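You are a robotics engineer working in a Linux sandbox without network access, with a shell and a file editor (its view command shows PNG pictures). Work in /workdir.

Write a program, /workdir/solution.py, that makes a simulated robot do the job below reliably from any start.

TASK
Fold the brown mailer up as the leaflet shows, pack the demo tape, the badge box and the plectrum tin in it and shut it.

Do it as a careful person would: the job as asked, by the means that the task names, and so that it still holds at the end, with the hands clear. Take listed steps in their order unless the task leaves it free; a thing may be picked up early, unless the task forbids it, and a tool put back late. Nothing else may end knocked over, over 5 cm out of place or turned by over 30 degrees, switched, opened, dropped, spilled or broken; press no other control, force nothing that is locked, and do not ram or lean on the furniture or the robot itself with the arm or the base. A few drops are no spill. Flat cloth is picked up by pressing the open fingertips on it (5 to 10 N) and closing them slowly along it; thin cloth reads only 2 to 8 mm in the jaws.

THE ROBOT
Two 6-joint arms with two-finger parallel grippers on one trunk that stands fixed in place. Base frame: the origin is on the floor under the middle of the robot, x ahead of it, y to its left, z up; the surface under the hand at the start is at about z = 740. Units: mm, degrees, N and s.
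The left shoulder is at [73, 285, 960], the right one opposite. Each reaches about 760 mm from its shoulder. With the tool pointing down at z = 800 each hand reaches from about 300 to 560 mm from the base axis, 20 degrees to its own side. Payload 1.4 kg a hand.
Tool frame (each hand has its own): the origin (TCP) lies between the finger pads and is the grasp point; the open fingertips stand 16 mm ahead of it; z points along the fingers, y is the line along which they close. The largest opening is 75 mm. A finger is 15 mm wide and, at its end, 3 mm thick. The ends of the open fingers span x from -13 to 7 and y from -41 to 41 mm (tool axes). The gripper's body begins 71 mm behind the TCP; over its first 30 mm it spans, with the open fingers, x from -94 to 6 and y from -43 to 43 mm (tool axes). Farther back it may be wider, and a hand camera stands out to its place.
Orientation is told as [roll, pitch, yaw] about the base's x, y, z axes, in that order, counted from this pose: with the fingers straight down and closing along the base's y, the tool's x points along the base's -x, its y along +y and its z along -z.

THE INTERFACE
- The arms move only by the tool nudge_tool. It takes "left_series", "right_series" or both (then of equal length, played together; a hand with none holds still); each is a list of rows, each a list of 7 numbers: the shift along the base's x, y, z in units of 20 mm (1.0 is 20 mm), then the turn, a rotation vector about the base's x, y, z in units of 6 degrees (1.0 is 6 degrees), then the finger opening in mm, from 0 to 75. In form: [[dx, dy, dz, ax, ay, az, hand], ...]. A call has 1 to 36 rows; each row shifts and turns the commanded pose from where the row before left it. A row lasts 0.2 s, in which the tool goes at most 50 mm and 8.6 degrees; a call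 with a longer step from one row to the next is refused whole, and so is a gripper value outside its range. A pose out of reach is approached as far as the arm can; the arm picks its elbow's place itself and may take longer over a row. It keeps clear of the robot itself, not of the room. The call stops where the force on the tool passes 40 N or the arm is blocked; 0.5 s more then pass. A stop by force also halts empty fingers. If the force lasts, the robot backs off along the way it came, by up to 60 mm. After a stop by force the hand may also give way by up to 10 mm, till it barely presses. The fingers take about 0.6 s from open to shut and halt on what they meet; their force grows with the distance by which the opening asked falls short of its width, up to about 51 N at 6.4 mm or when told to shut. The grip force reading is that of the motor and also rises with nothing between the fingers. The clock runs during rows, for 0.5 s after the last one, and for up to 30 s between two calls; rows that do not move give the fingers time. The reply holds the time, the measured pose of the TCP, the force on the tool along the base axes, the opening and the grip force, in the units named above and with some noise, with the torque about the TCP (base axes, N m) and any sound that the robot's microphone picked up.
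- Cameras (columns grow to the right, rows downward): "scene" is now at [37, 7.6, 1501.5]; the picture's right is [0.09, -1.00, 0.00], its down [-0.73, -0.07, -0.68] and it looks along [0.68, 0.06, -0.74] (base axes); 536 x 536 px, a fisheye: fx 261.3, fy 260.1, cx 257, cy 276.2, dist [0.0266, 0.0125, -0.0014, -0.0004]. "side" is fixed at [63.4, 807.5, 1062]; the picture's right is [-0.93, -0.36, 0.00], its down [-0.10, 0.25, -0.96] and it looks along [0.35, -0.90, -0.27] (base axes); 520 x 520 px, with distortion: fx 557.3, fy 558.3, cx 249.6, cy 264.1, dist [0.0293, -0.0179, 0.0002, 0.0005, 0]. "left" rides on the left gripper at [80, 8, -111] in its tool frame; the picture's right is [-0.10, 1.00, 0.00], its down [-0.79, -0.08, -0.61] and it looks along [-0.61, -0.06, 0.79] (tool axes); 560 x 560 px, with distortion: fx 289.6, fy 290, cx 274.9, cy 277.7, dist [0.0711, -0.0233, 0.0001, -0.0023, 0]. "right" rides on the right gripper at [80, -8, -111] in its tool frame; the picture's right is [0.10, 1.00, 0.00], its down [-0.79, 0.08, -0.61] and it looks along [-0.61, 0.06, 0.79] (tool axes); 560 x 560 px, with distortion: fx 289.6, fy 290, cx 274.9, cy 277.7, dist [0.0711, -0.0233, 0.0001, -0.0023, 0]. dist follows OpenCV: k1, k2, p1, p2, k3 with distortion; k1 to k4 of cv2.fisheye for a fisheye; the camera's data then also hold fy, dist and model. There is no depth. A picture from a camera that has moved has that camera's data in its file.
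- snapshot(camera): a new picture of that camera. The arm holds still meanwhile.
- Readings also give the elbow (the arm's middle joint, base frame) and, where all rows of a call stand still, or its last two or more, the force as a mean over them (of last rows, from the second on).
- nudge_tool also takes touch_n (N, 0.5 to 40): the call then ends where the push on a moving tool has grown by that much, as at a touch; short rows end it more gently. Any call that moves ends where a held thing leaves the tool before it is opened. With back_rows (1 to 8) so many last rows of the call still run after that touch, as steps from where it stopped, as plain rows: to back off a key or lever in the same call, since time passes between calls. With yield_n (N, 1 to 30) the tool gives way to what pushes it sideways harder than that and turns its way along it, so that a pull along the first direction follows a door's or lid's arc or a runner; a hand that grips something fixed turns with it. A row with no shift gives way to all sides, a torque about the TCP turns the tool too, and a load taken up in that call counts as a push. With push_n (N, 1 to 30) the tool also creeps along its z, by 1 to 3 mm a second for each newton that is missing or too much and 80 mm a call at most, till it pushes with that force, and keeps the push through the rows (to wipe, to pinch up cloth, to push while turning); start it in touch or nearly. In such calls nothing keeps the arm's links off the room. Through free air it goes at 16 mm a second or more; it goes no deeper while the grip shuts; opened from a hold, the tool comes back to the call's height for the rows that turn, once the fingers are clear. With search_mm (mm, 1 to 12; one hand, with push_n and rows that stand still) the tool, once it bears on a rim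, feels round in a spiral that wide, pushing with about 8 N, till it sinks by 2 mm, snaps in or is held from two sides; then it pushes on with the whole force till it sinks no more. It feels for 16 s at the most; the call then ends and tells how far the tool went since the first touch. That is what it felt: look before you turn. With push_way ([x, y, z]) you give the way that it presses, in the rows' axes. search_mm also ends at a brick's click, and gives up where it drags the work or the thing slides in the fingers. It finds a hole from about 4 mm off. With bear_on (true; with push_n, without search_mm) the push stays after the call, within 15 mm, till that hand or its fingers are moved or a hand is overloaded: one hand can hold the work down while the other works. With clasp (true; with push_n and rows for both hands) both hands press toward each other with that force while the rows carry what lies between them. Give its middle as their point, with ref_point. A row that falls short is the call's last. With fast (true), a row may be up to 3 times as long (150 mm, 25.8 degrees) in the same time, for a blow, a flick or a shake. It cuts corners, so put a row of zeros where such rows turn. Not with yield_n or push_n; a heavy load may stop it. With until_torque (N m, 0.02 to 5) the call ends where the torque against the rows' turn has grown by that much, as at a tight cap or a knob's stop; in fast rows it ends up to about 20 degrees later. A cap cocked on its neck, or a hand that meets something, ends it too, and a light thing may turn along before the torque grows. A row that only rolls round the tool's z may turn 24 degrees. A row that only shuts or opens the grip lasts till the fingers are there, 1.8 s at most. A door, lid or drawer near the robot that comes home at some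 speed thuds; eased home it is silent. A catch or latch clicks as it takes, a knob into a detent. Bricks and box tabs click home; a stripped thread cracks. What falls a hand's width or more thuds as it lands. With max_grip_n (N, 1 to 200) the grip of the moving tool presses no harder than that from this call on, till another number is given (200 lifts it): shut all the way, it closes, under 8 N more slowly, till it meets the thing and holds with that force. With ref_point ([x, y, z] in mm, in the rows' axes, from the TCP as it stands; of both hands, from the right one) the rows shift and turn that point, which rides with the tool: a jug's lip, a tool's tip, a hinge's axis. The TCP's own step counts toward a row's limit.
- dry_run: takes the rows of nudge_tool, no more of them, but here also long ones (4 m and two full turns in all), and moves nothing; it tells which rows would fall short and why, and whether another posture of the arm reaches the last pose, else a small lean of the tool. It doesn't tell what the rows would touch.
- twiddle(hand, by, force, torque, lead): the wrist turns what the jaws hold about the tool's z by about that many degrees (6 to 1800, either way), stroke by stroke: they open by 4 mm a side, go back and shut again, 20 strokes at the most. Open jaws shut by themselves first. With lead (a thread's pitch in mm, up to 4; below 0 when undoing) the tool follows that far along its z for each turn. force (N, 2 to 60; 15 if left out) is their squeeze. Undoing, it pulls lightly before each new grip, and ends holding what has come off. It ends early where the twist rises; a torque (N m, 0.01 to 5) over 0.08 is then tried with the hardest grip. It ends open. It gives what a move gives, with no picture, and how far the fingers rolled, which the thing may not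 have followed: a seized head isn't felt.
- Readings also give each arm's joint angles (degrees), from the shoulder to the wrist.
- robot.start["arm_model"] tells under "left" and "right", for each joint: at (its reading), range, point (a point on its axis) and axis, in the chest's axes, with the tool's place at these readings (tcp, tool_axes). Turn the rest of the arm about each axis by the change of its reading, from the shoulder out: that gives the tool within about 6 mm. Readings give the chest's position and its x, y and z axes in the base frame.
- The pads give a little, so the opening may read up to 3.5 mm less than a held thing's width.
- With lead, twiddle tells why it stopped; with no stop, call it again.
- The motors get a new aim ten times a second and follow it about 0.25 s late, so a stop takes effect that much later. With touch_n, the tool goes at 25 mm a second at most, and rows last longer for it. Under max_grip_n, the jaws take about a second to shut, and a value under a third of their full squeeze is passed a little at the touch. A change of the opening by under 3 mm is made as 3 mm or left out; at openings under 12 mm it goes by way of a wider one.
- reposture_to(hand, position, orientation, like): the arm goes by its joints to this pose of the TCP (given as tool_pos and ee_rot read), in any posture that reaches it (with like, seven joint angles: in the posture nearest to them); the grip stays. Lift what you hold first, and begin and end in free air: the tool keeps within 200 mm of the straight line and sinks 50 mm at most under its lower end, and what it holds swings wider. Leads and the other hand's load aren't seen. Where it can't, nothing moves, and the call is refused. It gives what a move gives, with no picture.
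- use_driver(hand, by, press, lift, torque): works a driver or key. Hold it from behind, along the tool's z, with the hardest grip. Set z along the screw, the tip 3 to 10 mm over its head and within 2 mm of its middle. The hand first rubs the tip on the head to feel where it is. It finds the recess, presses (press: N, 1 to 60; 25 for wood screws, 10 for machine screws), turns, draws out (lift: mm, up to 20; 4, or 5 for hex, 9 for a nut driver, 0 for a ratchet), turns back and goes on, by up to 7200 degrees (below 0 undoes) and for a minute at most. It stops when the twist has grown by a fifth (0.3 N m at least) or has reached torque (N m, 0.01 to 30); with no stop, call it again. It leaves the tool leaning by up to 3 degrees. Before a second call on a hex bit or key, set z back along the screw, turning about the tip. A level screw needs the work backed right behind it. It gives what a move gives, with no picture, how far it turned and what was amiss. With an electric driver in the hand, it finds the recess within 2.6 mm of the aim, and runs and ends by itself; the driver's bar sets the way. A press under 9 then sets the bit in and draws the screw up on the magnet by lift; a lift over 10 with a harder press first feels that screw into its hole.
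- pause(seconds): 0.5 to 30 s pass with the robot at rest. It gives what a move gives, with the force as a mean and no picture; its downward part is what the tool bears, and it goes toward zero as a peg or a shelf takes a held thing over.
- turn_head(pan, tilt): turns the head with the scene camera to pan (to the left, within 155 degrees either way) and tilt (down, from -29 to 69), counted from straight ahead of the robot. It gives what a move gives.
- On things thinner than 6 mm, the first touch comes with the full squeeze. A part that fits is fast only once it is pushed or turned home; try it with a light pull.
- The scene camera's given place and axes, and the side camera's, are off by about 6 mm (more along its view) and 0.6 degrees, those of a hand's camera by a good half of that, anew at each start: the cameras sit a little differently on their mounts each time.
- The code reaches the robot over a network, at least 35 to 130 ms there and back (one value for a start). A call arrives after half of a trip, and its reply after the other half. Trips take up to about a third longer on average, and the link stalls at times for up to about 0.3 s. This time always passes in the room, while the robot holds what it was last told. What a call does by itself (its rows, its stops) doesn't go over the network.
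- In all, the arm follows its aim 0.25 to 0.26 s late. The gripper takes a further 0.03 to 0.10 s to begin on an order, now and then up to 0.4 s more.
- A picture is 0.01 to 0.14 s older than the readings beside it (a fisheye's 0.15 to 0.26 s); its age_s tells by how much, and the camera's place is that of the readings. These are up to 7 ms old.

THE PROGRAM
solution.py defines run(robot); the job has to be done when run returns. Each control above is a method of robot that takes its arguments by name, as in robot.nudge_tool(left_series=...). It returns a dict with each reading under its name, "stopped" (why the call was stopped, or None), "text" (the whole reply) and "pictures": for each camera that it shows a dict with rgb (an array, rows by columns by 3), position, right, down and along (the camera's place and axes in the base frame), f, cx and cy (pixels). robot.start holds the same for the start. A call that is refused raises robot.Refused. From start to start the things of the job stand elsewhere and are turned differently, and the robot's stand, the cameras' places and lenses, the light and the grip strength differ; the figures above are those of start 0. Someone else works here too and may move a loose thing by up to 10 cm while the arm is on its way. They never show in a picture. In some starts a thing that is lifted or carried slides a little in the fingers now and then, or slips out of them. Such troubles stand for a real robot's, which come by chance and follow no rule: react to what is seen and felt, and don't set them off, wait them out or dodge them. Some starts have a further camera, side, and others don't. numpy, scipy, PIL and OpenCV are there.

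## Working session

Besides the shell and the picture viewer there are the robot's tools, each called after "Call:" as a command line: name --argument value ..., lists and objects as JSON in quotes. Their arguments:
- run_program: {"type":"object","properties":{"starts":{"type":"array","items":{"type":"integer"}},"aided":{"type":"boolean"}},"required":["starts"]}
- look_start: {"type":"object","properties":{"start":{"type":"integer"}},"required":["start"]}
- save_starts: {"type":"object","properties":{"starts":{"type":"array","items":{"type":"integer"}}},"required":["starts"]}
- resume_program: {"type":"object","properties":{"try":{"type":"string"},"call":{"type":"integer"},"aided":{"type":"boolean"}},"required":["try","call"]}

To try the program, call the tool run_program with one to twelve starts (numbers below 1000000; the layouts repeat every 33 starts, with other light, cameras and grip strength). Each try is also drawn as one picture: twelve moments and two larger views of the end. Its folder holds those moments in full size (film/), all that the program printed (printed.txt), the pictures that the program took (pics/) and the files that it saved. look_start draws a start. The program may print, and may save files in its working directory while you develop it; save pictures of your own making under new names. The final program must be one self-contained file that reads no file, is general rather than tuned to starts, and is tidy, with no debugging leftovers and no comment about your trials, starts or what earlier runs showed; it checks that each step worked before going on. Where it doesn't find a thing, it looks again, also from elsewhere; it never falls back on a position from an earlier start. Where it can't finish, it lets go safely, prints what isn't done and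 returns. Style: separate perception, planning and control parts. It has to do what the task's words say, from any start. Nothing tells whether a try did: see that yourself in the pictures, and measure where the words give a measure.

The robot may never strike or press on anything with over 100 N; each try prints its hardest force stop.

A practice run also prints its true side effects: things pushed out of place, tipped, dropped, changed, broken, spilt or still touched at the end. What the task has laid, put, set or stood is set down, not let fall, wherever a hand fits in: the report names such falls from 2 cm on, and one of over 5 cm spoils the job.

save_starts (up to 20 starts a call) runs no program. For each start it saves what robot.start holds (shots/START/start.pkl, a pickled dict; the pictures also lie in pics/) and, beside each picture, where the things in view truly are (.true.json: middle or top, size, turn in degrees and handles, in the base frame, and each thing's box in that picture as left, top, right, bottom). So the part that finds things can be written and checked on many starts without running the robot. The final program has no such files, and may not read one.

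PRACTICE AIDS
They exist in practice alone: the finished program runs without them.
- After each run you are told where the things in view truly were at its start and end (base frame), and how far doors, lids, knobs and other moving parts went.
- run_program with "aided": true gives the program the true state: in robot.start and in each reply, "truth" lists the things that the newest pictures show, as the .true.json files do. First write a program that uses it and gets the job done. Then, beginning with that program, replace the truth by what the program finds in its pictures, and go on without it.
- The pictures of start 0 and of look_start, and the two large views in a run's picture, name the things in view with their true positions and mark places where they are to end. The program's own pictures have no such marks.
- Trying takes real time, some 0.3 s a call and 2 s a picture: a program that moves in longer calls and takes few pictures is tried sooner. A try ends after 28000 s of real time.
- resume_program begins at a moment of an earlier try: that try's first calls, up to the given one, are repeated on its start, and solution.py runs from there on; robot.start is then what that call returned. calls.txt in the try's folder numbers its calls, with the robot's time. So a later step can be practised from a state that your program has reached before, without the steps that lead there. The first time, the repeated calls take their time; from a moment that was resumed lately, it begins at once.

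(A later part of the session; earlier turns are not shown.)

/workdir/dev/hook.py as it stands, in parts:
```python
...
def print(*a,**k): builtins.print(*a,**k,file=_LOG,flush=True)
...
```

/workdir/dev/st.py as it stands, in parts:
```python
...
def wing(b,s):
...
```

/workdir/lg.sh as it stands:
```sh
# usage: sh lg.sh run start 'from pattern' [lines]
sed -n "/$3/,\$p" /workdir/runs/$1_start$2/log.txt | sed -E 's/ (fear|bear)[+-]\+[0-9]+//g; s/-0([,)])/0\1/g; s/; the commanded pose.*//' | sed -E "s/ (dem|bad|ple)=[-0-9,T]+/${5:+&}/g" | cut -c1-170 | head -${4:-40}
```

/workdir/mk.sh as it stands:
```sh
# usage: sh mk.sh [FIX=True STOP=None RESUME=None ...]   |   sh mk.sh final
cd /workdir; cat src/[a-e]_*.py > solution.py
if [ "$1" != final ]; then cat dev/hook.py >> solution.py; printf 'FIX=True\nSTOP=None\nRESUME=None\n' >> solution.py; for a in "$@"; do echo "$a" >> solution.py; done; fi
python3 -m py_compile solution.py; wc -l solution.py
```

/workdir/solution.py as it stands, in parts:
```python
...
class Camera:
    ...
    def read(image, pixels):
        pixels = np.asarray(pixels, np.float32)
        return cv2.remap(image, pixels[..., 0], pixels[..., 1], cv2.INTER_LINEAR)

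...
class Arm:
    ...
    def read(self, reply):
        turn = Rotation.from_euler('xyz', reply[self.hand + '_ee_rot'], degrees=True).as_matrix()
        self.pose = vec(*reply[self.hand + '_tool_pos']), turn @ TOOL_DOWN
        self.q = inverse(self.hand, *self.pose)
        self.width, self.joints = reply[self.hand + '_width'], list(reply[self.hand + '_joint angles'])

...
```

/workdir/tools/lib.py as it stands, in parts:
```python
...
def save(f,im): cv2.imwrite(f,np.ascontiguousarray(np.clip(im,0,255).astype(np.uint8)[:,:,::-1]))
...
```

```bash
cd /workdir && python3 - <<'EOF'
from PIL import Image, ImageDraw
d='runs/111_start108/pics/'
rows=[['467_scene','474_scene','475_right','485_scene','487_right'],['492_scene','493_right','503_scene','505_right','510_scene'],['511_right','521_scene','528_scene','529_right','539_scene']]
d2='runs/111_start112/pics/'
import glob
W=256
sheet=Image.new('RGB',(W*5,W*4))
def put(f,i,j):
    im=Image.open(f).convert('RGB'); w,h=im.size
    if 'scene' in f: im=im.crop((w//2-70,h//2-80,w//2+70,h//2+60))
    im=im.resize((W,W),Image.LANCZOS); ImageDraw.Draw(im).text((3,3),f[9:17]+' '+f.split('/')[-1],fill=(255,0,0)); sheet.paste(im,(W*j,W*i))
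for i,r in enumerate(rows):
    for j,n in enumerate(r): put(d+n+'.png',i,j)
for j,n in enumerate(['457_scene','464_scene','465_right','475_scene','477_right']): put(d2+n+'.png',3,j)
sheet.save('/tmp/w.png')
EOF
cat dev/hook.py | head -120; ls tools
```

```text
# ---------------------------------------------------------------- development hook
import pickle,builtins,time,glob,inspect,traceback,types
np.set_printoptions(precision=1,suppress=True,linewidth=200)
_LOG=open('log.txt','w')
def print(*a,**k): builtins.print(*a,**k,file=_LOG,flush=True)
NAMES={'front':'front wall','back':'back wall','lid':'lid','flap':'tuck flap'}
for s_,n_ in ((1,'right'),(-1,'left')):
    for k_,v_ in {'front ear':'front ear','back ear':'back ear','outer':'outer wall','top':'wall top','inner':'inner wall','wing':'lid wing'}.items(): NAMES[k_,s_]=n_+' '+v_
def short(k): return k if isinstance(k,str) else k[0].replace('front ','f').replace('back ','b')+'+-'[k[1]<0]
I=lambda v:'('+','.join('%.0f'%x for x in v)+')'
FINE=False
CHAOS=0
ONLY=()
H=types.SimpleNamespace(n=0,T={},seen=set(),off=np.zeros(3),shown={},clock=0,looks=[],states=[],job=None,text='',t0=time.time(),used=[])
def truth():
    t=H.T['brown mailer']; m=Mailer(t['centre'][0]+H.off[0],t['centre'][1]+H.off[1],t['yaw']+H.off[2],{k:H.T[n]['now'] for k,n in NAMES.items() if n in H.T})
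    if t['tilt']>15: m=m.bent({'base':-t['tilt']}); m=m.placed(*(2*m.pos-m.at('base',0,0))[:2],m.yaw)
    return m
def changes():
    if not H.T: return ''
    m=truth(); t=H.T['brown mailer']; a={short(k):round(v,1) if FINE and k in ('back','front') else round(v) for k,v in m.angles.items()}
    a['@']='%d,%d,%d'%(*t['centre'][:2],t['yaw'])+(' T%d'%t['tilt'] if t['tilt'] else '')
    for n in SIZES:
        if n in H.T: u=H.T[n]; a[n[:3]]='%d,%d,%d,%d'%(*u['centre'],u['yaw'])+(',T%d'%u['tilt'] if u['tilt'] else '')
    old,H.shown=H.shown,a
    return ' '.join(f'{k}={v}' for k,v in a.items() if old.get(k,0)!=v)
def caller():
    fs=[f for f in inspect.stack(0) if isinstance(f.frame.f_locals.get('self'),Job) and f.function not in ('play','visit','bear_down','<lambda>','<dictcomp>')]
    if not fs: return ''
    src=SRC[fs[0].lineno-1]; k=re.findall(r'(?:stroke|plan|hold)\.(?!hand)(\w+)',src)
    return k[-1] if k else fs[0].function
try: SRC=open(__file__).read().split('\n')
except Exception: SRC=['']*5000
_call=Body.call
def call(self,control,**kw):
    r=_call(self,control,**kw); H.n+=1; H.clock=r.get('clock',H.clock)
    for t in r.get('truth',[]): H.T[t['name'].replace('brown mailer ','')]=t
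    H.text+=' '.join(l[-100:] for l in r['text'].split('\n') if 'reach' in l or 'heard' in l)+(' <%s>'%r['stopped'][:110] if r['stopped'] else '')
    if 'left_force' in r: H.r=r
    return r
Body.call=call
_move=Body.move
def move(self,ways,*a,**kw):
    H.text=''
    if CHAOS and (caller() in ONLY if ONLY else caller() not in ('pose_both','drag','back_out','look','locate','seen_after','find_bearings')): H.left-=1
    chaos=CHAOS and H.left==0
    if chaos: H.left=-1; share=H.rng.uniform(); ways={h:w[:1+int(share*len(w))] for h,w in ways.items()}
    try:
        _move(self,ways,*a,**kw)
        if chaos:
            for arm in self.arms.values(): arm.rebase()
            raise Trouble('CHAOS in %s %.1f'%(caller(),share))
    finally:
        c=caller(); ch=changes()
        big=any(np.linalg.norm(self.arms[h].finger(w[-1].pad)-w[-1].p)>4.5 for h,w in ways.items()) and H.job.body.head_pose
        if c!='pose_both' and H.job.body.head_pose or ch or H.text or big:
            m=truth() if H.T else H.job.mailer or Mailer(0,0,0); out=[]
            for h,w in ways.items():
                arm=self.arms[h]; p=arm.finger(w[-1].pad); R=arm.errors.true_pose(arm.q,arm.aim.flanks)[1]
                out.append(f"{h[0]}{I(m.local(p))} F{I(H.r[h+'_force']@m.R)} e{I((p-w[-1].p)@m.R)} r{I(rotvec_of(R@w[-1].R.T)@m.R)} w{arm.width:.1f}")
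            print(H.n,c,*(out if c!='pose_both' or big else []),ch,H.text)
Body.move=move
_view=Body.view
def view(self,name):
    cam=_view(self,name); cam.meta=dict(n=H.n,name=name,pos=cam.pos,R=cam.R,tint=cam.tint,balls=np.vstack([a.balls() for a in self.arms.values()])); return cam
Body.view=view
plain=lambda m:(*m.pos[:2],m.yaw,dict(m.angles))
def keep(**k):
    H.looks.append(k); pickle.dump(H.looks,open('looks.pkl','wb'))
_read=read_mailer
def read_mailer(guesses,cameras,ranges,*a,**kw):
    t0=time.process_time(); fit=_read(guesses,cameras,ranges,*a,**kw); f=fit.mailer; c=caller(); line=f'{H.n} {c.upper()} {fit.matched}/{fit.expected}={fit.share:.2f} {time.process_time()-t0:.1f}s'
    if not H.T:
        keep(kind=c,guesses=[plain(g) for g in guesses],ranges=ranges,cams=[k.meta for k in cameras],truth=None,got=plain(f))
        print(line,I((*f.pos[:2],f.yaw)),*[f'{short(k)}={f.angles[k]:.0f}' for k in ranges]); return fit
    m=truth(); d=(f.pos-m.pos)[:2]; dy=wrap(f.yaw-m.yaw); da={k:f.angles[k]-m.angles[k] for k in PANELS}
    keep(kind=c,guesses=[plain(g) for g in guesses],ranges=ranges,cams=[k.meta for k in cameras],truth=plain(m),got=plain(f))
    bad=np.linalg.norm(d)>7 or abs(dy)>4 or fit.share<FAIR_FIT or any(abs(da[k])>14 for k in ranges if k[0] not in ('top','inner'))
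    print(line,'d',I((*d,dy)),*[f'{short(k)}{v:+.0f}' for k,v in da.items() if k in ranges or abs(v)>6],'FIX'*bool(bad and FIX)+'BAD'*bool(bad and not FIX),changes())
    if bad and FIX: fit=Fit(m,fit.cameras,fit.information,100,100)
    return fit
_find=find_item
def find_item(cam,name,near=None,**kw):
    it=_find(cam,name,near,**kw); t=H.T.get(name); keep(kind='item',name=name,cams=[cam.meta],truth=t,off=H.off,near=near)
    if t:
        true=Item(name,vec(t['centre'][0]+H.off[0],t['centre'][1]+H.off[1],TABLE),t['yaw'])
        print(H.n,'ITEM',name,cam.meta['name'],'none' if it is None else I((*(it.foot-true.foot)[:2],wrap(it.yaw-true.yaw,360 if name==TAPE else 180))),changes())
        if it is None and FIX and near is not None and not t['tilt']: it=true; print('FIX')
    else: print(H.n,'ITEM',name,cam.meta['name'],'none' if it is None else I((*it.foot[:2],it.yaw)))
    return it
_inbox=seen_in_box
def seen_in_box(cam,name,box):
    s=_inbox(cam,name,box); t=H.T.get(name); keep(kind='inbox',name=name,cams=[cam.meta],truth=t,off=H.off,box=plain(box))
    if t:
        m=truth(); l=m.local(vec(*t['centre'])+(*H.off[:2],0)); inside=bool((abs(l[:2])<(84,55)).all()); print(H.n,'INBOX',name,s,I(l),round(wrap(t['yaw']-m.yaw,180)),t['tilt'],'FIX'*(s!=inside and FIX))
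        if FIX: s=inside
    else: print(H.n,'INBOX',name,s)
    return s
_cal=calibrate
def calibrate(blank,shots):
    e,b,c=_cal(blank,shots)
    if H.T: H.off=np.zeros(3); m=truth(); H.off=vec(*(b.pos-m.pos)[:2],0)
    print(H.n,'CAL',c,H.off,*[f"{h} {x.terms['zero']} {x.terms['shift']}" for h,x in e.items()]); return e,b,c
def freeze(job,i):
    arms={h:dict(change=np.concatenate(list(a.errors.terms.values()))-ArmErrors.TYPICAL,aim=dict(vars(a.aim)),rest={k:getattr(a,k) for k in ('mount','axes','pose','q','width','in_step')}) for h,a in job.arms.items()}
    H.states.append(dict(n=H.n,clock=H.clock,step=job.steps()[i][0],mailer=job.mailer and plain(job.mailer),items={n:(t.foot,t.yaw) for n,t in job.items.items()},side=job.side,locked=set(job.locked),head=job.body.head_pose,edge=job.body.table_edge,tints=dict(job.body.tints),arms=arms,T=dict(H.T),off=H.off))
    pickle.dump(H.states,open('steps.pkl','wb'))
def thaw(robot):
    real=robot.start; job=Job(types.SimpleNamespace(start=pickle.load(open('/workdir/shots/0/start.pkl','rb')))); job.body.robot=robot
    f,S=min(((f,s) for f in sorted(glob.glob('/workdir/runs/'+RESUME+'*/steps.pkl')) for s in pickle.load(open(f,'rb'))),key=lambda k:abs(k[1]['clock']-real['clock'])+sum(np.linalg.norm(k[1]['arms'][h]['rest']['pose'][0]-real[h+'_tool_pos']) for h in SIDE))
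    job.mailer=Mailer(*S['mailer']); job.items={n:Item(n,*t) for n,t in S['items'].items()}; job.side=S['side']; job.locked=S['locked']; job.body.head_pose=S['head']; job.body.table_edge=S.get('edge',0); job.body.tints=S['tints']
    for h,a in job.arms.items(): d=S['arms'][h]; ARM_ERRORS[h]=ArmErrors(h,d['change']); a.aim=Aim(**d['aim']); vars(a).update(d['rest'])
    H.n,H.T,H.off=S['n'],S['T'],S['off']; print('resumed',f,S['step']); return job,[n for n,_ in job.steps()].index(S['step'])
def run(robot):
    job,first=thaw(robot) if robot.start.get('clock',1)>0 else (Job(robot),0); H.job=job
    try:
        for i,(name,step) in enumerate(job.steps()):
            if i<first: continue
chk.py
common.py
ends.py
fake.py
items.py
items2.py
kin0.py
lib.py
marg.py
mc.py
mont.py
ortho.py
rolls.py
scenes.py
sub.py
summ.py
sweep.py
sweep2.py
```

View /tmp/w.png

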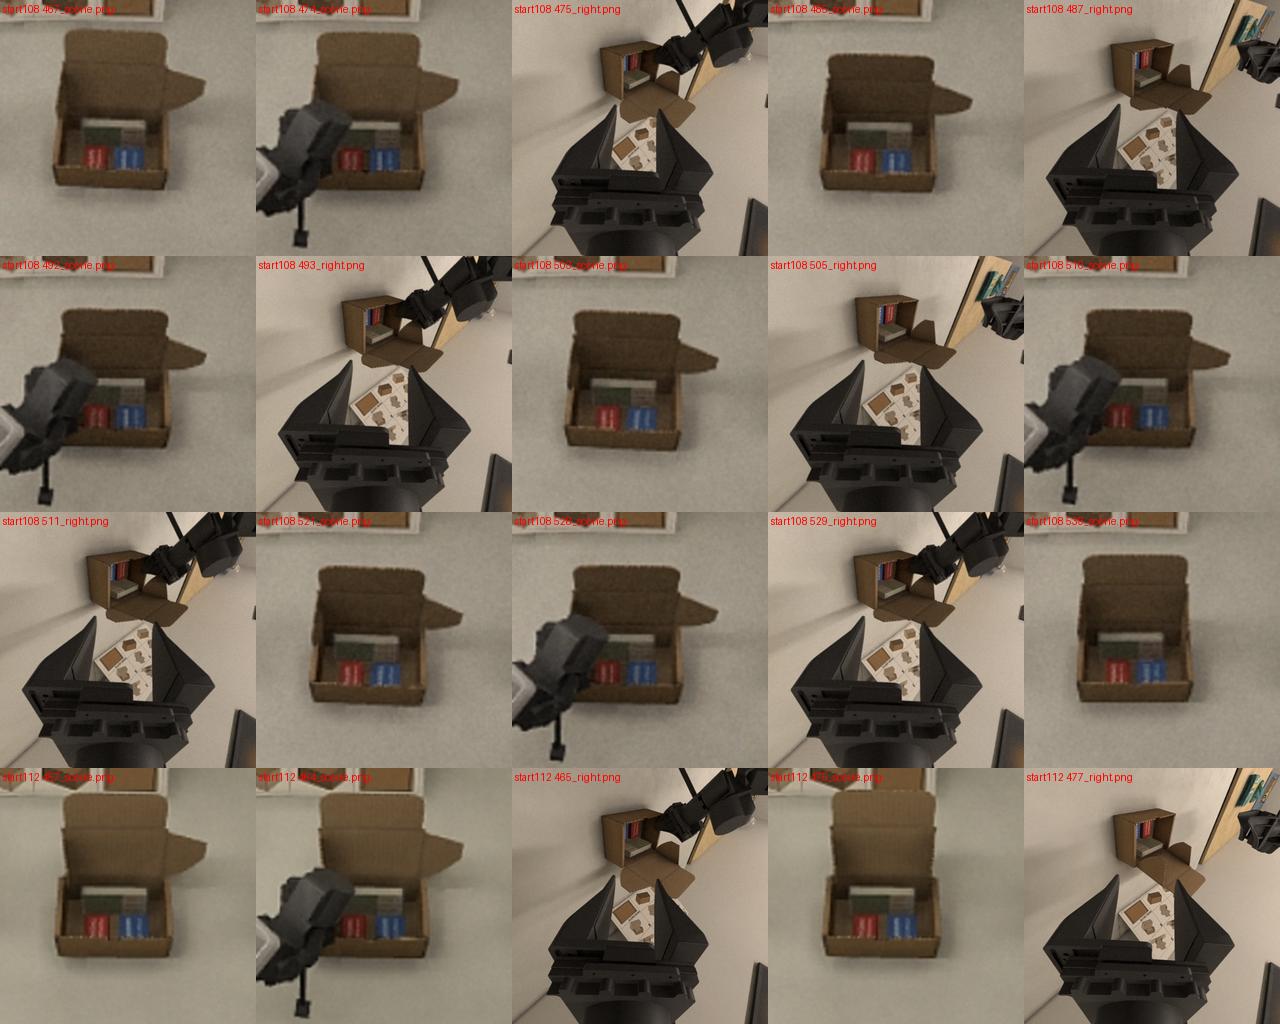

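```bash
cd /workdir && python3 - <<'EOF'
import glob,re
for f in sorted(glob.glob('runs/10[1-9]_start*/log.txt')+glob.glob('runs/09[5-9]_start*/log.txt')):
    L=open(f).read().split('\n')
    s=[re.search(r'(wing[+-])[+-]\d+',l) for l in L if 'SURVEY' in l]
    n={k:sum(1 for m in s if m and m.group(1)==k) for k in ('wing-','wing+')}
    if max(n.values())>1: print(f,n,'CHAOS' in '\n'.join(L))
print(len(glob.glob('runs/10[1-9]_start*/log.txt')))
EOF
grep -n "^class WallHold" -A42 solution.py; f=$(ls runs/101_start*/log.txt | head -1); grep -n "fold the right wing" -A22 $f | cut -c1-210
```

```text
runs/095_start25/log.txt {'wing-': 3, 'wing+': 0} False
runs/101_start2/log.txt {'wing-': 2, 'wing+': 1} False
runs/105_start66/log.txt {'wing-': 6, 'wing+': 1} True
runs/108_start71/log.txt {'wing-': 2, 'wing+': 1} True
runs/108_start74/log.txt {'wing-': 2, 'wing+': 1} True
58
1362:class WallHold:
1363-    """A hand takes a finished side wall from the front, draws the box to its station and holds it down."""
1364-    STATION = box_station(425)
1365-
1366-    def __init__(self, box, side, as_stop):
1367-        """With as_stop the hand stands where the lid, or the lid's wing on this side, comes up against it."""
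1368-        self.result, lean = box.placed(*self.STATION), 24 if as_stop and box.angles['wing', side] < 60 else 52
1369-        first, last = (Way(m.at('base', 87.3 * side, -12, 56), side_tool(m, side, 0, lean)) for m in (box, self.result))
1370-        away = 45 * (UP + self.result.way('base', 0, -1))
1371-        self.approach = [first.but(away, opening=45), first.but(step=15)]
1372-        self.take = [first.but(opening=0, rows=3)]
1373-        self.hold = [last.but(step=12), last.but(force=-14 * UP, at=self.result.at('base', 72 * side, 0, 48), rows=5)]
1374-        self.leave = [last.but(rows=3), last.but(opening=45, rows=3), last.but(away)]
1375-
1376-
1377-def lid_tool(box, side, lid):
1378-    """Orientation that comes at the lid from one side, in its plane."""
1379-    c, n = cos_sin(68)
1380-    shape = box.bent({'lid': lid})
1381-    return tool_axes(shape.way('lid', side * n, c), shape.way('lid', side * c, -n))
1382-
1383-
1384-class LidLift:
1385-    """The shut fingers get behind the lid, which lies back, and push it over till it stays nearly upright."""
1386-
1387-    def __init__(self, box, side, top):
1388-        R = rot_z(-6 * side) @ lid_tool(box, side, 0)
1389-
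1390-        def behind(angle, force):
1391-            shape = box.bent({'lid': angle})
1392-            return Way(shape.at('lid', 98 * side, 192, -5), R, force=force * shape.way('lid', 0, 0, 1), rows=2)
1393-
1394-        self.approach = [Way(box.at('base', 180 * side, 140, 130), R, 0), Way(box.at('base', 170 * side, 140, 100), R),
1395-                         Way(box.at('base', 98 * side, 140, 100), R)]
1396-        self.push = [behind(-45, 0.5), behind(-30, 1.5), behind(-15, 1.8), behind(2, 1.8), behind(top, 2)]
1397-        self.leave = [behind(top - 12, 1), behind(top - 27, 0)]
1398-        self.leave.append(self.leave[-1].but(box.way('base', 80 * side, 0), rows=None))
1399-
1400-
1401-class WingFold:
1402-    """One finger swings a wing of the lid forward; the other comes behind the lid, and they squeeze the wing over.
1403-
1404-    The lid gives way till it leans on the other hand, at about the angle STOP.
266:== 380 fold the right wing sim 746 real 1143
267-381 approach l(-88,-14,55) F(-1,-1,-0) e(-1,-2,-1) r(-0,-0,-0) w44.9  
268-382 take l(-88,-14,56) F(1,1,-1) e(-1,-3,-0) r(-0,-0,-0) w8.8 inner-=90 ple=407,30,752,0 
269-383 hold l(-87,-15,55) F(-2,-1,1) e(-3,-3,-1) r(-0,0,0) w8.8 front=90 @=420,-3,-90 dem=448,-5,778,-89 bad=405,-33,752,0 ple=406,27,752,1 
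270-384 hold l(-88,-18,52) F(-1,1,12) e(-4,-7,-4) r(-1,1,-0) w8.8 dem=448,-5,778,-90 ple=406,27,751,1 
271-386 GLANCE 417/481=0.87 0.1s d (1,0,0) top++8  
272-387 approach r(125,76,128) F(1,3,0) e(-1,-0,-0) r(-0,0,0) w61.8 wing+=0 
273-388 fold r(71,18,132) F(1,0,-1) e(-8,-2,2) r(-0,1,1) w61.8 lid=-10 wing+=105 
274-389 fold r(57,39,133) F(1,-2,-0) e(-3,5,-0) r(2,1,0) w42.1 lid=-13 wing+=131 top-=91 ple=406,27,752,1 
275-390 fold r(55,55,133) F(3,-2,0) e(2,8,2) r(1,0,-1) w19.8 lid=-10 wing+=160 @=420,-3,-89 dem=448,-5,778,-89 ple=407,27,752,1 
276-391 fold r(56,56,133) F(1,-2,1) e(2,-1,3) r(-0,0,-0) w10.1 lid=-4 wing+=168 @=420,-2,-89 dem=449,-4,778,-89 bad=406,-33,752,1 ple=407,28,751,1 
277-393 leave r(173,21,134) F(-1,-2,-0) e(-0,-1,0) r(-0,0,0) w61.7 lid=-8 wing+=97 
278-394 leave l(-84,-57,101) F(1,2,-1) e(2,-2,-0) r(0,-0,-0) w44.8 top-=90 @=420,-3,-89 dem=449,-5,778,-89 ple=407,27,751,1 
279-398 SURVEY 844/918=0.92 0.2s d (1,0,-0) lid-2 top++8 wing+-0  
280-== 398 fold the tuck flap sim 784 real 1203
281-399 approach l(-87,-10,55) F(-1,-1,0) e(1,0,-1) r(-0,0,-0) w44.8  
282-400 take l(-88,-10,57) F(1,1,0) e(3,1,1) r(0,-0,-0) w8.8 @=421,-6,-89 dem=449,-8,778,-89 bad=406,-36,752,1 ple=407,24,752,1 
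283-401 hold l(-87,-10,57) F(-1,-1,2) e(1,0,1) r(0,-0,0) w8.8  
284-402 hold l(-89,-13,53) F(1,3,10) e(-1,-2,-3) r(-1,1,-0) w8.8 bad=406,-37,752,1 ple=407,24,751,1 
285-404 GLANCE 464/504=0.92 0.1s d (1,1,-0) top++8  
286-405 approach r(28,81,207) F(1,0,1) e(-0,-2,-2) r(-0,-0,0) w69.7 @=420,-6,-90 dem=449,-8,778,-90 bad=405,-36,752,0 ple=407,24,751,0 
287-406 take r(28,47,204) F(-1,2,0) e(-0,-3,-6) r(-1,-0,-0) w2.0 lid=3 flap=14 
288-407 fold r(30,52,199) F(-1,1,1) e(2,-3,-4) r(-1,0,-1) w2.1 lid=-3 flap=44 
```

```bash
cd /workdir && cp solution.py final_24of24.py && sh mk.sh FIX=False
```

```text
2545 solution.py
```

Call:
run_program --starts '[108,124,125,126,127,128]' --aided true

```text
start 108: the program ran to its end; ended at 890 s after 468 calls; force stops 0; side effects: none; picture: runs/113_start108/film.png
truly, at the start (base frame, mm): brown mailer middle [491.0, 159.0, 741.0], turned 178.0 degrees; demo tape middle [420.0, 445.0, 775.0], turned -78.0 degrees; brown mailer inside top [491.0, 155.0, 743.0], turned 178.0 degrees; badge box middle [504.0, -325.0, 749.0], turned 2.0 degrees; plectrum tin middle [303.0, -123.0, 748.0], turned -79.0 degrees; brown mailer right lid wing middle [378.0, -21.0, 741.0], turned to 0.0 degrees (shut 90.0, open 0.0); brown mailer right inner wall middle [285.0, 166.0, 741.0], turned to 0.0 degrees (shut 90.0, open 0.0); brown mailer right wall top middle [324.0, 165.0, 741.0], turned to 0.0 degrees (shut 90.0, open 0.0); brown mailer right back ear middle [375.0, 71.0, 741.0], turned to 0.0 degrees (shut 90.0, open 0.0); brown mailer right outer wall middle [364.0, 163.0, 741.0], turned to -0.0 degrees (shut 90.0, open 0.0); brown mailer right front ear middle [381.0, 254.0, 741.0], turned to -0.0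 degrees (shut 90.0, open 0.0); brown mailer lid middle [485.0, -25.0, 741.0], turned to -0.0 degrees (shut 90.0, open 0.0); brown mailer tuck flap middle [482.0, -113.0, 741.0], turned to -0.0 degrees (shut 90.0, open 0.0); brown mailer back wall middle [488.0, 66.0, 741.0], turned to -0.0 degrees (shut 90.0, open 0.0); brown mailer front wall middle [494.0, 252.0, 741.0], turned to 0.0 degrees (shut 90.0, open 0.0); brown mailer left lid wing middle [591.0, -28.0, 741.0], turned to 0.0 degrees (shut 90.0, open 0.0)
truly, at the end (base frame, mm): brown mailer middle [421.0, -5.0, 741.0], turned -89.0 degrees; demo tape middle [453.0, -5.0, 778.0], turned -89.0 degrees; brown mailer inside top [425.0, -5.0, 743.0], turned -89.0 degrees; badge box middle [409.0, -39.0, 752.0], turned 1.0 degrees; plectrum tin middle [408.0, 21.0, 751.0], turned -179.0 degrees; brown mailer right wall top middle [422.0, -93.0, 815.0], turned to 88.6 degrees (shut 90.0, open 0.0); brown mailer left wall top middle [420.0, 83.0, 814.0], turned to 93.1 degrees (shut 90.0, open 0.0)
truly, parts that move: brown mailer right lid wing turns from 90 (shut) to 0 (open) degrees: 0 at the start, -1.6 to 172 on the way, 99 at the end; brown mailer right inner wall turns from 90 (shut) to 0 (open) degrees: 0 at the start, -0.1 to 107.8 on the way, 90.8 at the end; brown mailer right wall top turns from 90 (shut) to 0 (open) degrees: 0 at the start, -0.4 to 99.6 on the way, 88.6 at the end; brown mailer right back ear turns from 90 (shut) to 0 (open) degrees: 0 at the start, -22.9 to 151.1 on the way, 89.5 at the end; brown mailer right outer wall turns from 90 (shut) to 0 (open) degrees: -0 at the start, -0.2 to 90.3 on the way, 89.6 at the end; brown mailer right front ear turns from 90 (shut)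 to 0 (open) degrees: -0 at the start, -74.5 to 151.8 on the way, 89.5 at the end; brown mailer lid turns from 90 (shut) to 0 (open) degrees: -0 at the start, -90 to 89.5 on the way, 89.1 at the end; brown mailer tuck flap turns from 90 (shut) to 0 (open) degrees: -0 at the start, -0.6 to 113.7 on the way, 90.6 at the end

start 124: the program ran to its end; ended at 950 s after 508 calls; force stops 0; side effects: none; picture: runs/113_start124/film.png
truly, at the start (base frame, mm): brown mailer middle [440.0, 27.0, 741.0], turned -48.0 degrees; demo tape middle [471.0, 370.0, 775.0], turned -91.0 degrees; brown mailer inside top [443.0, 29.0, 743.0], turned -48.0 degrees; badge box middle [550.0, -248.0, 749.0], turned -151.0 degrees; plectrum tin middle [439.0, -346.0, 748.0], turned 109.0 degrees; brown mailer left front ear middle [297.0, 50.0, 741.0], turned to -0.0 degrees (shut 90.0, open 0.0); brown mailer left outer wall middle [355.0, 122.0, 741.0], turned to -0.0 degrees (shut 90.0, open 0.0); brown mailer left wall top middle [329.0, 152.0, 741.0], turned to 0.0 degrees (shut 90.0, open 0.0); brown mailer left inner wall middle [303.0, 181.0, 741.0], turned to 0.0 degrees (shut 90.0, open 0.0); brown mailer right front ear middle [446.0, -118.0, 741.0], turned to -0.0 degrees (shut 90.0, open 0.0); brown mailer front wall middle [371.0, -35.0, 741.0], turned to 0.0 degrees (shut 90.0, open 0.0); brown mailer left back ear middle [434.0, 172.0, 741.0], turned to 0.0 degrees (shut 90.0, open 0.0); brown mailer back wall middle [510.0, 89.0, 741.0], turned to -0.0 degrees (shut 90.0, open 0.0); brown mailer right outer wall middle [525.0, -69.0, 741.0], turned to -0.0 degrees (shut 90.0, open 0.0); brown mailer right wall top middle [551.0, -98.0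, 741.0], turned to 0.0 degrees (shut 90.0, open 0.0); brown mailer right inner wall middle [577.0, -128.0, 741.0], turned to 0.0 degrees (shut 90.0, open 0.0)
truly, at the end (base frame, mm): brown mailer middle [421.0, 1.0, 741.0], turned -90.0 degrees; demo tape middle [449.0, 2.0, 778.0], turned -89.0 degrees; brown mailer inside top [425.0, 1.0, 743.0], turned -90.0 degrees; badge box middle [407.0, -28.0, 752.0], turned -180.0 degrees; plectrum tin middle [408.0, 31.0, 751.0], turned -180.0 degrees; brown mailer left wall top middle [420.0, 88.0, 814.0], turned to 93.2 degrees (shut 90.0, open 0.0); brown mailer right wall top middle [421.0, -87.0, 815.0], turned to 90.0 degrees (shut 90.0, open 0.0)
truly, parts that move: brown mailer left front ear turns from 90 (shut) to 0 (open) degrees: -0 at the start, -71.6 to 152.2 on the way, 89.5 at the end; brown mailer left outer wall turns from 90 (shut) to 0 (open) degrees: -0 at the start, -0.7 to 90.3 on the way, 89.6 at the end; brown mailer left wall top turns from 90 (shut) to 0 (open) degrees: 0 at the start, -0.5 to 99.3 on the way, 93.2 at the end; brown mailer left inner wall turns from 90 (shut) to 0 (open) degrees: 0 at the start, -0.1 to 108.5 on the way, 86.3 at the end; brown mailer right front ear turns from 90 (shut) to 0 (open) degrees: -0 at the start, -71.6 to 152 on the way, 89.5 at the end; brown mailer front wall turns from 90 (shut) to 0 (open) degrees: 0 at the start, 0 to 159.3 on the way, 89.3 at the end; brown mailer left back ear turns from 90 (shut) to 0 (open) degrees: 0 at the start, -28 to 151.7 on the way, 89.5 at the end; brown mailer back wall turns from 90 (shut) to 0 (open) degrees: -0 at the start, -0.2 to 148.5 on the way, 89.7 at the end

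start 125: the program ran to its end; ended at 883 s after 450 calls; force stops 0; side effects: none; picture: runs/113_start125/film.png
truly, at the start (base frame, mm): brown mailer middle [325.0, -2.0, 741.0], turned -42.0 degrees; demo tape middle [333.0, 431.0, 775.0], turned -89.0 degrees; brown mailer inside top [328.0, 1.0, 743.0], turned -42.0 degrees; badge box middle [252.0, -240.0, 749.0], turned 19.0 degrees; plectrum tin middle [536.0, -248.0, 748.0], turned -59.0 degrees; brown mailer left back ear middle [301.0, 141.0, 741.0], turned to 0.0 degrees (shut 90.0, open 0.0); brown mailer right front ear middle [349.0, -145.0, 741.0], turned to -0.0 degrees (shut 90.0, open 0.0); brown mailer front wall middle [264.0, -71.0, 741.0], turned to 0.0 degrees (shut 90.0, open 0.0); brown mailer left outer wall middle [230.0, 83.0, 741.0], turned to -0.0 degrees (shut 90.0, open 0.0); brown mailer left lid wing middle [367.0, 206.0, 741.0], turned to 0.0 degrees (shut 90.0, open 0.0); brown mailer back wall middle [387.0, 68.0, 741.0], turned to -0.0 degrees (shut 90.0, open 0.0); brown mailer left wall top middle [200.0, 109.0, 741.0], turned to 0.0 degrees (shut 90.0, open 0.0); brown mailer right outer wall middle [420.0, -86.0, 741.0], turned to -0.0 degrees (shut 90.0, open 0.0); brown mailer left inner wall middle [170.0, 135.0, 741.0], turned to 0.0 degrees (shut 90.0, open 0.0); brown mailer lid middle [447.0, 136.0, 741.0], turned to -0.0 degrees (shut 90.0, open 0.0); brown mailer right wall top middle [450.0, -113.0, 741.0], turned to 0.0 degrees (shut 90.0, open 0.0)
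truly, at the end (base frame, mm): brown mailer middle [419.0, 2.0, 741.0], turned -89.0 degrees; demo tape middle [449.0, 1.0, 778.0], turned -89.0 degrees; brown mailer inside top [423.0, 2.0, 743.0], turned -89.0 degrees; badge box middle [403.0, -27.0, 752.0], turned 1.0 degrees; plectrum tin middle [403.0, 33.0, 751.0], turned 1.0 degrees; brown mailer right wall top middle [420.0, -86.0, 815.0], turned to 88.5 degrees (shut 90.0, open 0.0); brown mailer left wall top middle [418.0, 89.0, 815.0], turned to 88.0 degrees (shut 90.0, open 0.0)
truly, parts that move: brown mailer left back ear turns from 90 (shut) to 0 (open) degrees: 0 at the start, -27.9 to 151.3 on the way, 90 at the end; brown mailer right front ear turns from 90 (shut) to 0 (open) degrees: -0 at the start, -73.2 to 152.7 on the way, 89.5 at the end; brown mailer front wall turns from 90 (shut) to 0 (open) degrees: 0 at the start, 0 to 159.8 on the way, 89.4 at the end; brown mailer left outer wall turns from 90 (shut) to 0 (open) degrees: -0 at the start, -0.7 to 90.3 on the way, 89.6 at the end; brown mailer left lid wing turns from 90 (shut) to 0 (open) degrees: 0 at the start, -1.6 to 171.3 on the way, 99 at the end; brown mailer back wall turns from 90 (shut) to 0 (open) degrees: -0 at the start, -0 to 148.5 on the way, 90.8 at the end; brown mailer left wall top turns from 90 (shut) to 0 (open) degrees: 0 at the start, -0.5 to 99.1 on the way, 88 at the end; brown mailer right outer wall turns from 90 (shut) to 0 (open) degrees: -0 at the start, -0.9 to 90.3 on the way, 89.6 at the end

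start 126: the program ran to its end; ended at 867 s after 449 calls; force stops 0; side effects: none; picture: runs/113_start126/film.png
truly, at the start (base frame, mm): brown mailer middle [381.0, -121.0, 741.0], turned -113.0 degrees; demo tape middle [394.0, 293.0, 775.0], turned -104.0 degrees; brown mailer inside top [385.0, -122.0, 743.0], turned -113.0 degrees; badge box middle [386.0, -531.0, 749.0], turned 6.0 degrees; plectrum tin middle [445.0, -375.0, 748.0], turned 95.0 degrees; brown mailer left front ear middle [341.0, 19.0, 741.0], turned to -0.0 degrees (shut 90.0, open 0.0); brown mailer front wall middle [296.0, -84.0, 741.0], turned to -0.0 degrees (shut 90.0, open 0.0); brown mailer right inner wall middle [300.0, -310.0, 741.0], turned to 0.0 degrees (shut 90.0, open 0.0); brown mailer right wall top middle [315.0, -274.0, 741.0], turned to 0.0 degrees (shut 90.0, open 0.0); brown mailer left outer wall middle [431.0, -3.0, 741.0], turned to -0.0 degrees (shut 90.0, open 0.0); brown mailer right outer wall middle [331.0, -238.0, 741.0], turned to -0.0 degrees (shut 90.0, open 0.0); brown mailer right back ear middle [421.0, -260.0, 741.0], turned to 0.0 degrees (shut 90.0, open 0.0); brown mailer right front ear middle [252.0, -188.0, 741.0], turned to -0.0 degrees (shut 90.0, open 0.0); brown mailer left wall top middle [447.0, 33.0, 741.0], turned to 0.0 degrees (shut 90.0, open 0.0); brown mailer left inner wall middle [462.0, 69.0, 741.0], turned to 0.0 degrees (shut 90.0, open 0.0); brown mailer right lid wing middle [508.0, -291.0, 741.0], turned to 0.0 degrees (shut 90.0, open 0.0)
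truly, at the end (base frame, mm): brown mailer middle [416.0, 3.0, 741.0], turned -89.0 degrees; demo tape middle [444.0, 2.0, 778.0], turned -89.0 degrees; brown mailer inside top [420.0, 3.0, 743.0], turned -89.0 degrees; badge box middle [401.0, -30.0, 752.0], turned 1.0 degrees; plectrum tin middle [399.0, 30.0, 751.0], turned -178.0 degrees; brown mailer right wall top middle [417.0, -85.0, 815.0], turned to 88.4 degrees (shut 90.0, open 0.0); brown mailer left wall top middle [414.0, 90.0, 815.0], turned to 89.5 degrees (shut 90.0, open 0.0)
truly, parts that move: brown mailer left front ear turns from 90 (shut) to 0 (open) degrees: -0 at the start, -73.5 to 152.4 on the way, 89.5 at the end; brown mailer front wall turns from 90 (shut) to 0 (open) degrees: -0 at the start, -0 to 159.9 on the way, 89.5 at the end; brown mailer right inner wall turns from 90 (shut) to 0 (open) degrees: 0 at the start, -0.1 to 107.9 on the way, 91.1 at the end; brown mailer right wall top turns from 90 (shut) to 0 (open) degrees: 0 at the start, -0.5 to 99.5 on the way, 88.4 at the end; brown mailer left outer wall turns from 90 (shut) to 0 (open) degrees: -0 at the start, -1.9 to 90.3 on the way, 89.6 at the end; brown mailer right outer wall turns from 90 (shut) to 0 (open) degrees: -0 at the start, -1.6 to 90.3 on the way, 89.6 at the end; brown mailer right back ear turns from 90 (shut) to 0 (open) degrees: 0 at the start, -27.8 to 151.2 on the way, 89.5 at the end; brown mailer right front ear turns from 90 (shut) to 0 (open) degrees: -0 at the start, -73.5 to 153.1 on the way, 89.5 at the end

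start 127: the program ran to its end; ended at 951 s after 477 calls; force stops 1, the hardest at 40 N; side effects: none; picture: runs/113_start127/film.png
truly, at the start (base frame, mm): brown mailer middle [275.0, -23.0, 741.0], turned -101.0 degrees; demo tape middle [333.0, 278.0, 775.0], turned -95.0 degrees; brown mailer inside top [278.0, -23.0, 743.0], turned -101.0 degrees; badge box middle [290.0, -343.0, 749.0], turned -31.0 degrees; plectrum tin middle [635.0, -273.0, 748.0], turned -30.0 degrees; brown mailer left outer wall middle [300.0, 102.0, 741.0], turned to -0.0 degrees (shut 90.0, open 0.0); brown mailer left front ear middle [207.0, 106.0, 741.0], turned to -0.0 degrees (shut 90.0, open 0.0); brown mailer right outer wall middle [249.0, -148.0, 741.0], turned to 0.0 degrees (shut 90.0, open 0.0); brown mailer right wall top middle [241.0, -187.0, 741.0], turned to 0.0 degrees (shut 90.0, open 0.0); brown mailer left wall top middle [308.0, 141.0, 741.0], turned to 0.0 degrees (shut 90.0, open 0.0); brown mailer right back ear middle [342.0, -151.0, 741.0], turned to 0.0 degrees (shut 90.0, open 0.0); brown mailer front wall middle [184.0, -4.0, 741.0], turned to -0.0 degrees (shut 90.0, open 0.0); brown mailer right inner wall middle [234.0, -225.0, 741.0], turned to 0.0 degrees (shut 90.0, open 0.0); brown mailer left back ear middle [387.0, 70.0, 741.0], turned to 0.0 degrees (shut 90.0, open 0.0); brown mailer left inner wall middle [315.0, 180.0, 741.0], turned to 0.0 degrees (shut 90.0, open 0.0); brown mailer back wall middle [366.0, -41.0, 741.0], turned to 0.0 degrees (shut 90.0, open 0.0)
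truly, at the end (base frame, mm): brown mailer middle [425.0, -5.0, 741.0], turned -90.0 degrees; demo tape middle [458.0, -1.0, 778.0], turned -90.0 degrees; brown mailer inside top [429.0, -5.0, 743.0], turned -90.0 degrees; badge box middle [412.0, -33.0, 752.0], turned -1.0 degrees; plectrum tin middle [413.0, 25.0, 751.0], turned -1.0 degrees; brown mailer right wall top middle [424.0, -92.0, 815.0], turned to 88.5 degrees (shut 90.0, open 0.0); brown mailer left wall top middle [425.0, 83.0, 814.0], turned to 92.6 degrees (shut 90.0, open 0.0)
truly, parts that move: brown mailer left outer wall turns from 90 (shut) to 0 (open) degrees: -0 at the start, -0.3 to 90.3 on the way, 89.6 at the end; brown mailer left front ear turns from 90 (shut) to 0 (open) degrees: -0 at the start, -70 to 151.9 on the way, 89.5 at the end; brown mailer right outer wall turns from 90 (shut) to 0 (open) degrees: 0 at the start, -0.2 to 90.3 on the way, 89.6 at the end; brown mailer right wall top turns from 90 (shut) to 0 (open) degrees: 0 at the start, -0.4 to 99.4 on the way, 88.5 at the end; brown mailer left wall top turns from 90 (shut) to 0 (open) degrees: 0 at the start, -0.4 to 99 on the way, 92.6 at the end; brown mailer right back ear turns from 90 (shut) to 0 (open) degrees: 0 at the start, -25.6 to 151.8 on the way, 89.5 at the end; brown mailer front wall turns from 90 (shut) to 0 (open) degrees: -0 at the start, -0 to 158.8 on the way, 89.3 at the end; brown mailer right inner wall turns from 90 (shut) to 0 (open) degrees: 0 at the start, -0.3 to 109.3 on the way, 90.9 at the end

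start 128: the program ran to its end; ended at 870 s after 452 calls; force stops 0; side effects: none; picture: runs/113_start128/film.png
truly, at the start (base frame, mm): brown mailer middle [498.0, 76.0, 741.0], turned -29.0 degrees; demo tape middle [306.0, 341.0, 775.0], turned -87.0 degrees; brown mailer inside top [500.0, 79.0, 743.0], turned -29.0 degrees; badge box middle [437.0, -159.0, 749.0], turned 112.0 degrees; plectrum tin middle [558.0, -235.0, 748.0], turned -75.0 degrees; brown mailer left inner wall middle [317.0, 176.0, 741.0], turned to 0.0 degrees (shut 90.0, open 0.0); brown mailer left wall top middle [352.0, 157.0, 741.0], turned to 0.0 degrees (shut 90.0, open 0.0); brown mailer left outer wall middle [386.0, 138.0, 741.0], turned to -0.0 degrees (shut 90.0, open 0.0); brown mailer left front ear middle [355.0, 51.0, 741.0], turned to -0.0 degrees (shut 90.0, open 0.0); brown mailer left back ear middle [444.0, 211.0, 741.0], turned to 0.0 degrees (shut 90.0, open 0.0); brown mailer front wall middle [453.0, -5.0, 741.0], turned to 0.0 degrees (shut 90.0, open 0.0); brown mailer back wall middle [543.0, 157.0, 741.0], turned to -0.0 degrees (shut 90.0, open 0.0); brown mailer left lid wing middle [494.0, 289.0, 741.0], turned to 0.0 degrees (shut 90.0, open 0.0); brown mailer right front ear middle [552.0, -59.0, 741.0], turned to -0.0 degrees (shut 90.0, open 0.0); brown mailer lid middle [587.0, 237.0, 741.0], turned to -0.0 degrees (shut 90.0, open 0.0); brown mailer right outer wall middle [609.0, 14.0, 741.0], turned to -0.0 degrees (shut 90.0, open 0.0)
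truly, at the end (base frame, mm): brown mailer middle [415.0, 3.0, 741.0], turned -90.0 degrees; demo tape middle [446.0, 4.0, 778.0], turned -90.0 degrees; brown mailer inside top [419.0, 3.0, 743.0], turned -90.0 degrees; badge box middle [401.0, -30.0, 752.0], turned -180.0 degrees; plectrum tin middle [401.0, 30.0, 751.0], turned -180.0 degrees; brown mailer right wall top middle [415.0, -85.0, 815.0], turned to 87.7 degrees (shut 90.0, open 0.0); brown mailer left wall top middle [415.0, 91.0, 814.0], turned to 93.3 degrees (shut 90.0, open 0.0)
truly, parts that move: brown mailer left inner wall turns from 90 (shut) to 0 (open) degrees: 0 at the start, -0.1 to 107.8 on the way, 86.1 at the end; brown mailer left wall top turns from 90 (shut) to 0 (open) degrees: 0 at the start, -0.6 to 99 on the way, 93.3 at the end; brown mailer left outer wall turns from 90 (shut) to 0 (open) degrees: -0 at the start, -1.2 to 90.3 on the way, 89.6 at the end; brown mailer left front ear turns from 90 (shut) to 0 (open) degrees: -0 at the start, -71.9 to 152 on the way, 89.5 at the end; brown mailer left back ear turns from 90 (shut) to 0 (open) degrees: 0 at the start, -25.5 to 151.5 on the way, 90 at the end; brown mailer front wall turns from 90 (shut) to 0 (open) degrees: 0 at the start, -0.4 to 159.4 on the way, 89.3 at the end; brown mailer back wall turns from 90 (shut) to 0 (open) degrees: -0 at the start, -0 to 147.4 on the way, 90.4 at the end; brown mailer left lid wing turns from 90 (shut) to 0 (open) degrees: 0 at the start, -1.6 to 157.7 on the way, 90.4 at the end
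```

```bash
cd /workdir && cp final_24of24.py solution.py; f=runs/113_start108/log.txt; grep "fold the left wing" -A42 $f | cut -c1-170 | sed -E 's/ (dem|bad|ple)=[-0-9,T]+//g'; echo; echo "== first stroke of each wing fold in the plain runs"; python3 - <<'EOF'
import glob,re
out=[]
for f in sorted(glob.glob('runs/10[1-4]_start*/log.txt')+glob.glob('runs/113_start*/log.txt')):
    L=open(f).read().split('\n'); lid=None; on=False; st={}
    for i,l in enumerate(L):
        if l.startswith('=='): on='wing' in l; name=l.split()[4] if on else ''
        before=lid
        m=re.search(r' lid=(-?\d+)',l)
        if m: lid=int(m.group(1))
        m=re.search(r' (wing[+-])=(-?\d+)',l)
        if on and ' fold ' in l and ' approach ' in L[i-1]:
            e=re.search(r' e(\([-0-9,]+\))',l).group(1)
            out.append((name,before,lid,m and int(m.group(2)),e,f[5:-8]))
for n in ('left','right'):
    o=sorted([x for x in out if x[0]==n],key=lambda x:-x[2])
    print(n,len(o)); [print('  ',x) for x in o[:7]]
    print('   lid before:',sorted(x[1] for x in o))
EOF
```

```text
== 370 fold the left wing sim 702 real 1167
371 approach r(89,-11,54) F(1,-1,2) e(-1,-2,-2) r(-0,-0,-0) w45.3  
372 take r(90,-12,54) F(0,0,0) e(-1,-2,-2) r(-1,-0,0) w8.8 inner+=90 @=417,3,-90 
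373 hold r(90,-12,54) F(1,-1,-1) e(-1,-2,-2) r(-1,-0,-0) w8.8 @=421,5,-90 
374 hold r(89,-16,49) F(-0,1,13) e(-3,-7,-7) r(-2,-0,1) w8.8 
376 GLANCE 420/456=0.92 0.1s d (1,-3,0) inner+-48 inner--48  
377 approach l(-92,141,97) F(-0,3,-1) e(4,-0,-3) r(-0,0,-0) w0.0  
378 push l(-98,42,126) F(-2,3,-0) e(-3,-3,-8) r(-2,1,0) w0.0 wing-=14 
380 leave l(-177,72,134) F(1,-2,1) e(-1,-2,0) r(-0,0,-0) w0.0 back=91 lid=-2 wing-=2 
381 leave r(92,-54,100) F(-0,1,-1) e(1,1,-1) r(0,0,-0) w44.7 top+=89 
385 SURVEY 817/870=0.94 0.2s d (1,-2,0) lid-0 top++7 inner+-48 inner--48  
386 approach r(89,-12,55) F(0,-2,0) e(-0,-2,-1) r(-0,-0,-0) w44.7  
387 take r(88,-11,56) F(-1,-1,0) e(-1,-1,-0) r(-0,-0,-0) w8.8 inner+=91 
388 hold r(89,-11,56) F(-1,0,0) e(-2,-1,-0) r(-0,-0,0) w8.8  
389 hold r(90,-14,53) F(-1,1,12) e(-1,-5,-3) r(-1,-0,0) w8.8 top+=90 
391 GLANCE 419/440=0.95 0.1s d (1,-2,1) top++6 inner+-49 inner--48  
392 approach l(-124,67,129) F(-1,2,-0) e(1,-1,-0) r(-0,0,-0) w61.8  
393 fold l(-71,7,128) F(-1,-1,0) e(7,-7,1) r(-1,-1,-1) w61.8 lid=-8 wing-=103 
394 fold l(-56,32,132) F(-3,-1,0) e(3,6,2) r(2,-0,-0) w42.0 inner+=90 wing-=130 @=421,5,-90 T1 
395 fold l(-52,49,134) F(-1,-1,2) e(-2,9,4) r(2,-0,0) w19.6 lid=-4 flap=-1 wing-=160 
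396 fold l(-52,53,133) F(-1,-3,0) e(-1,4,4) r(0,-0,0) w10.1 lid=-1 wing-=172 @=421,5,-90 
398 leave l(-171,16,128) F(1,-3,1) e(-1,0,-3) r(-0,0,0) w62.5 back=90 lid=-5 wing-=99 
399 leave r(90,-54,102) F(-0,0,-0) e(-1,0,1) r(-0,-0,-0) w44.9 top+=89 
403 SURVEY 826/886=0.93 0.3s d (2,-3,-0) lid-2 top++7 inner+-48 inner--48 wing-+0  
== 403 fold the right wing sim 766 real 1305
404 approach l(-85,-12,53) F(-1,-1,0) e(-0,-2,-3) r(-0,0,0) w45.5  
405 take l(-89,-11,54) F(1,2,-1) e(1,-0,-2) r(0,0,-0) w8.8 top-=89 inner-=91 @=422,0,-90 
406 hold l(-88,-12,54) F(-2,-1,0) e(1,-1,-2) r(0,-0,-0) w8.8 
407 hold l(-89,-15,50) F(0,1,10) e(-1,-4,-6) r(-1,1,-1) w8.8  
409 GLANCE 421/463=0.91 0.1s d (1,-2,-0) top++7 inner+-48 inner--49  
410 approach r(127,76,126) F(1,2,-1) e(-2,2,-2) r(-0,0,-0) w61.8 front=90 
411 fold r(75,14,130) F(2,-3,1) e(-6,-5,-0) r(-1,1,1) w61.8 lid=-8 wing+=102 @=421,0,-90 
412 fold r(61,37,132) F(2,-3,-0) e(-1,4,-0) r(1,0,-0) w42.0 lid=-12 wing+=126 top-=90 
413 fold r(56,55,133) F(3,-2,1) e(2,8,2) r(2,-0,-1) w20.9 lid=-10 wing+=157 
414 fold r(56,58,132) F(1,-2,1) e(1,2,3) r(1,0,-0) w9.0 lid=-5 wing+=172 @=422,0,-90 
416 leave r(175,21,133) F(-1,-4,-0) e(0,-2,-0) r(-0,-0,0) w62.0 back=89 lid=-8 wing+=99 @=422,1,-90 
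417 leave l(-87,-53,104) F(1,2,0) e(1,2,3) r(-0,-0,-0) w44.7 top-=89 
421 SURVEY 859/905=0.95 0.3s d (2,-2,0) lid-2 top++7 inner+-48 wing++1 inner--49  
== 421 fold the tuck flap sim 802 real 1376
422 approach l(-84,-11,53) F(-1,-1,1) e(1,-0,-3) r(-1,-0,-0) w44.7  
423 take l(-89,-10,53) F(0,0,-0) e(0,-0,-3) r(-0,0,-0) w8.8 @=422,-3,-89 
424 hold l(-90,-10,53) F(1,-0,0) e(2,0,-3) r(-0,0,-0) w8.8 @=422,-3,-90 
425 hold l(-89,-14,49) F(3,4,11) e(1,-4,-7) r(-1,1,-1) w8.8 @=422,-2,-90 

== first stroke of each wing fold in the plain runs
left 35
   ('left', -2, 5, 106, '(7,-4,-1)', '113_start127')
   ('left', 1, -5, 101, '(7,-8,2)', '113_start126')
   ('left', -1, -6, 98, '(4,-4,4)', '102_start45')
   ('left', -1, -6, 99, '(5,-4,4)', '103_start47')
   ('left', -2, -6, 99, '(4,-5,2)', '104_start55')
   ('left', 1, -6, 103, '(9,-7,1)', '104_start57')
   ('left', -3, -7, 97, '(4,-3,3)', '101_start3')
   lid before: [-6, -6, -4, -4, -4, -4, -4, -4, -3, -3, -3, -3, -3, -3, -3, -3, -3, -3, -3, -3, -3, -2, -2, -2, -2, -2, -2, -2, -2, -2, -2, -1, -1, 1, 1]
right 35
   ('right', -1, -1, 94, '(-2,-1,-1)', '104_start57')
   ('right', -2, -4, 98, '(-3,-4,1)', '113_start126')
   ('right', -6, -6, 98, '(-4,-5,-0)', '113_start127')
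   ('right', -6, -6, 99, '(-2,-4,-2)', '113_start128')
   ('right', -4, -7, 101, '(-4,-2,3)', '102_start45')
   ('right', -5, -7, 98, '(-3,2,4)', '104_start56')
   ('right', -5, -8, 100, '(-4,-3,3)', '101_start31')
   lid before: [-10, -9, -9, -8, -8, -7, -7, -7, -7, -7, -7, -6, -6, -6, -6, -6, -6, -6, -6, -6, -5, -5, -5, -5, -5, -5, -5, -5, -5, -5, -5, -4, -4, -2, -1]
```

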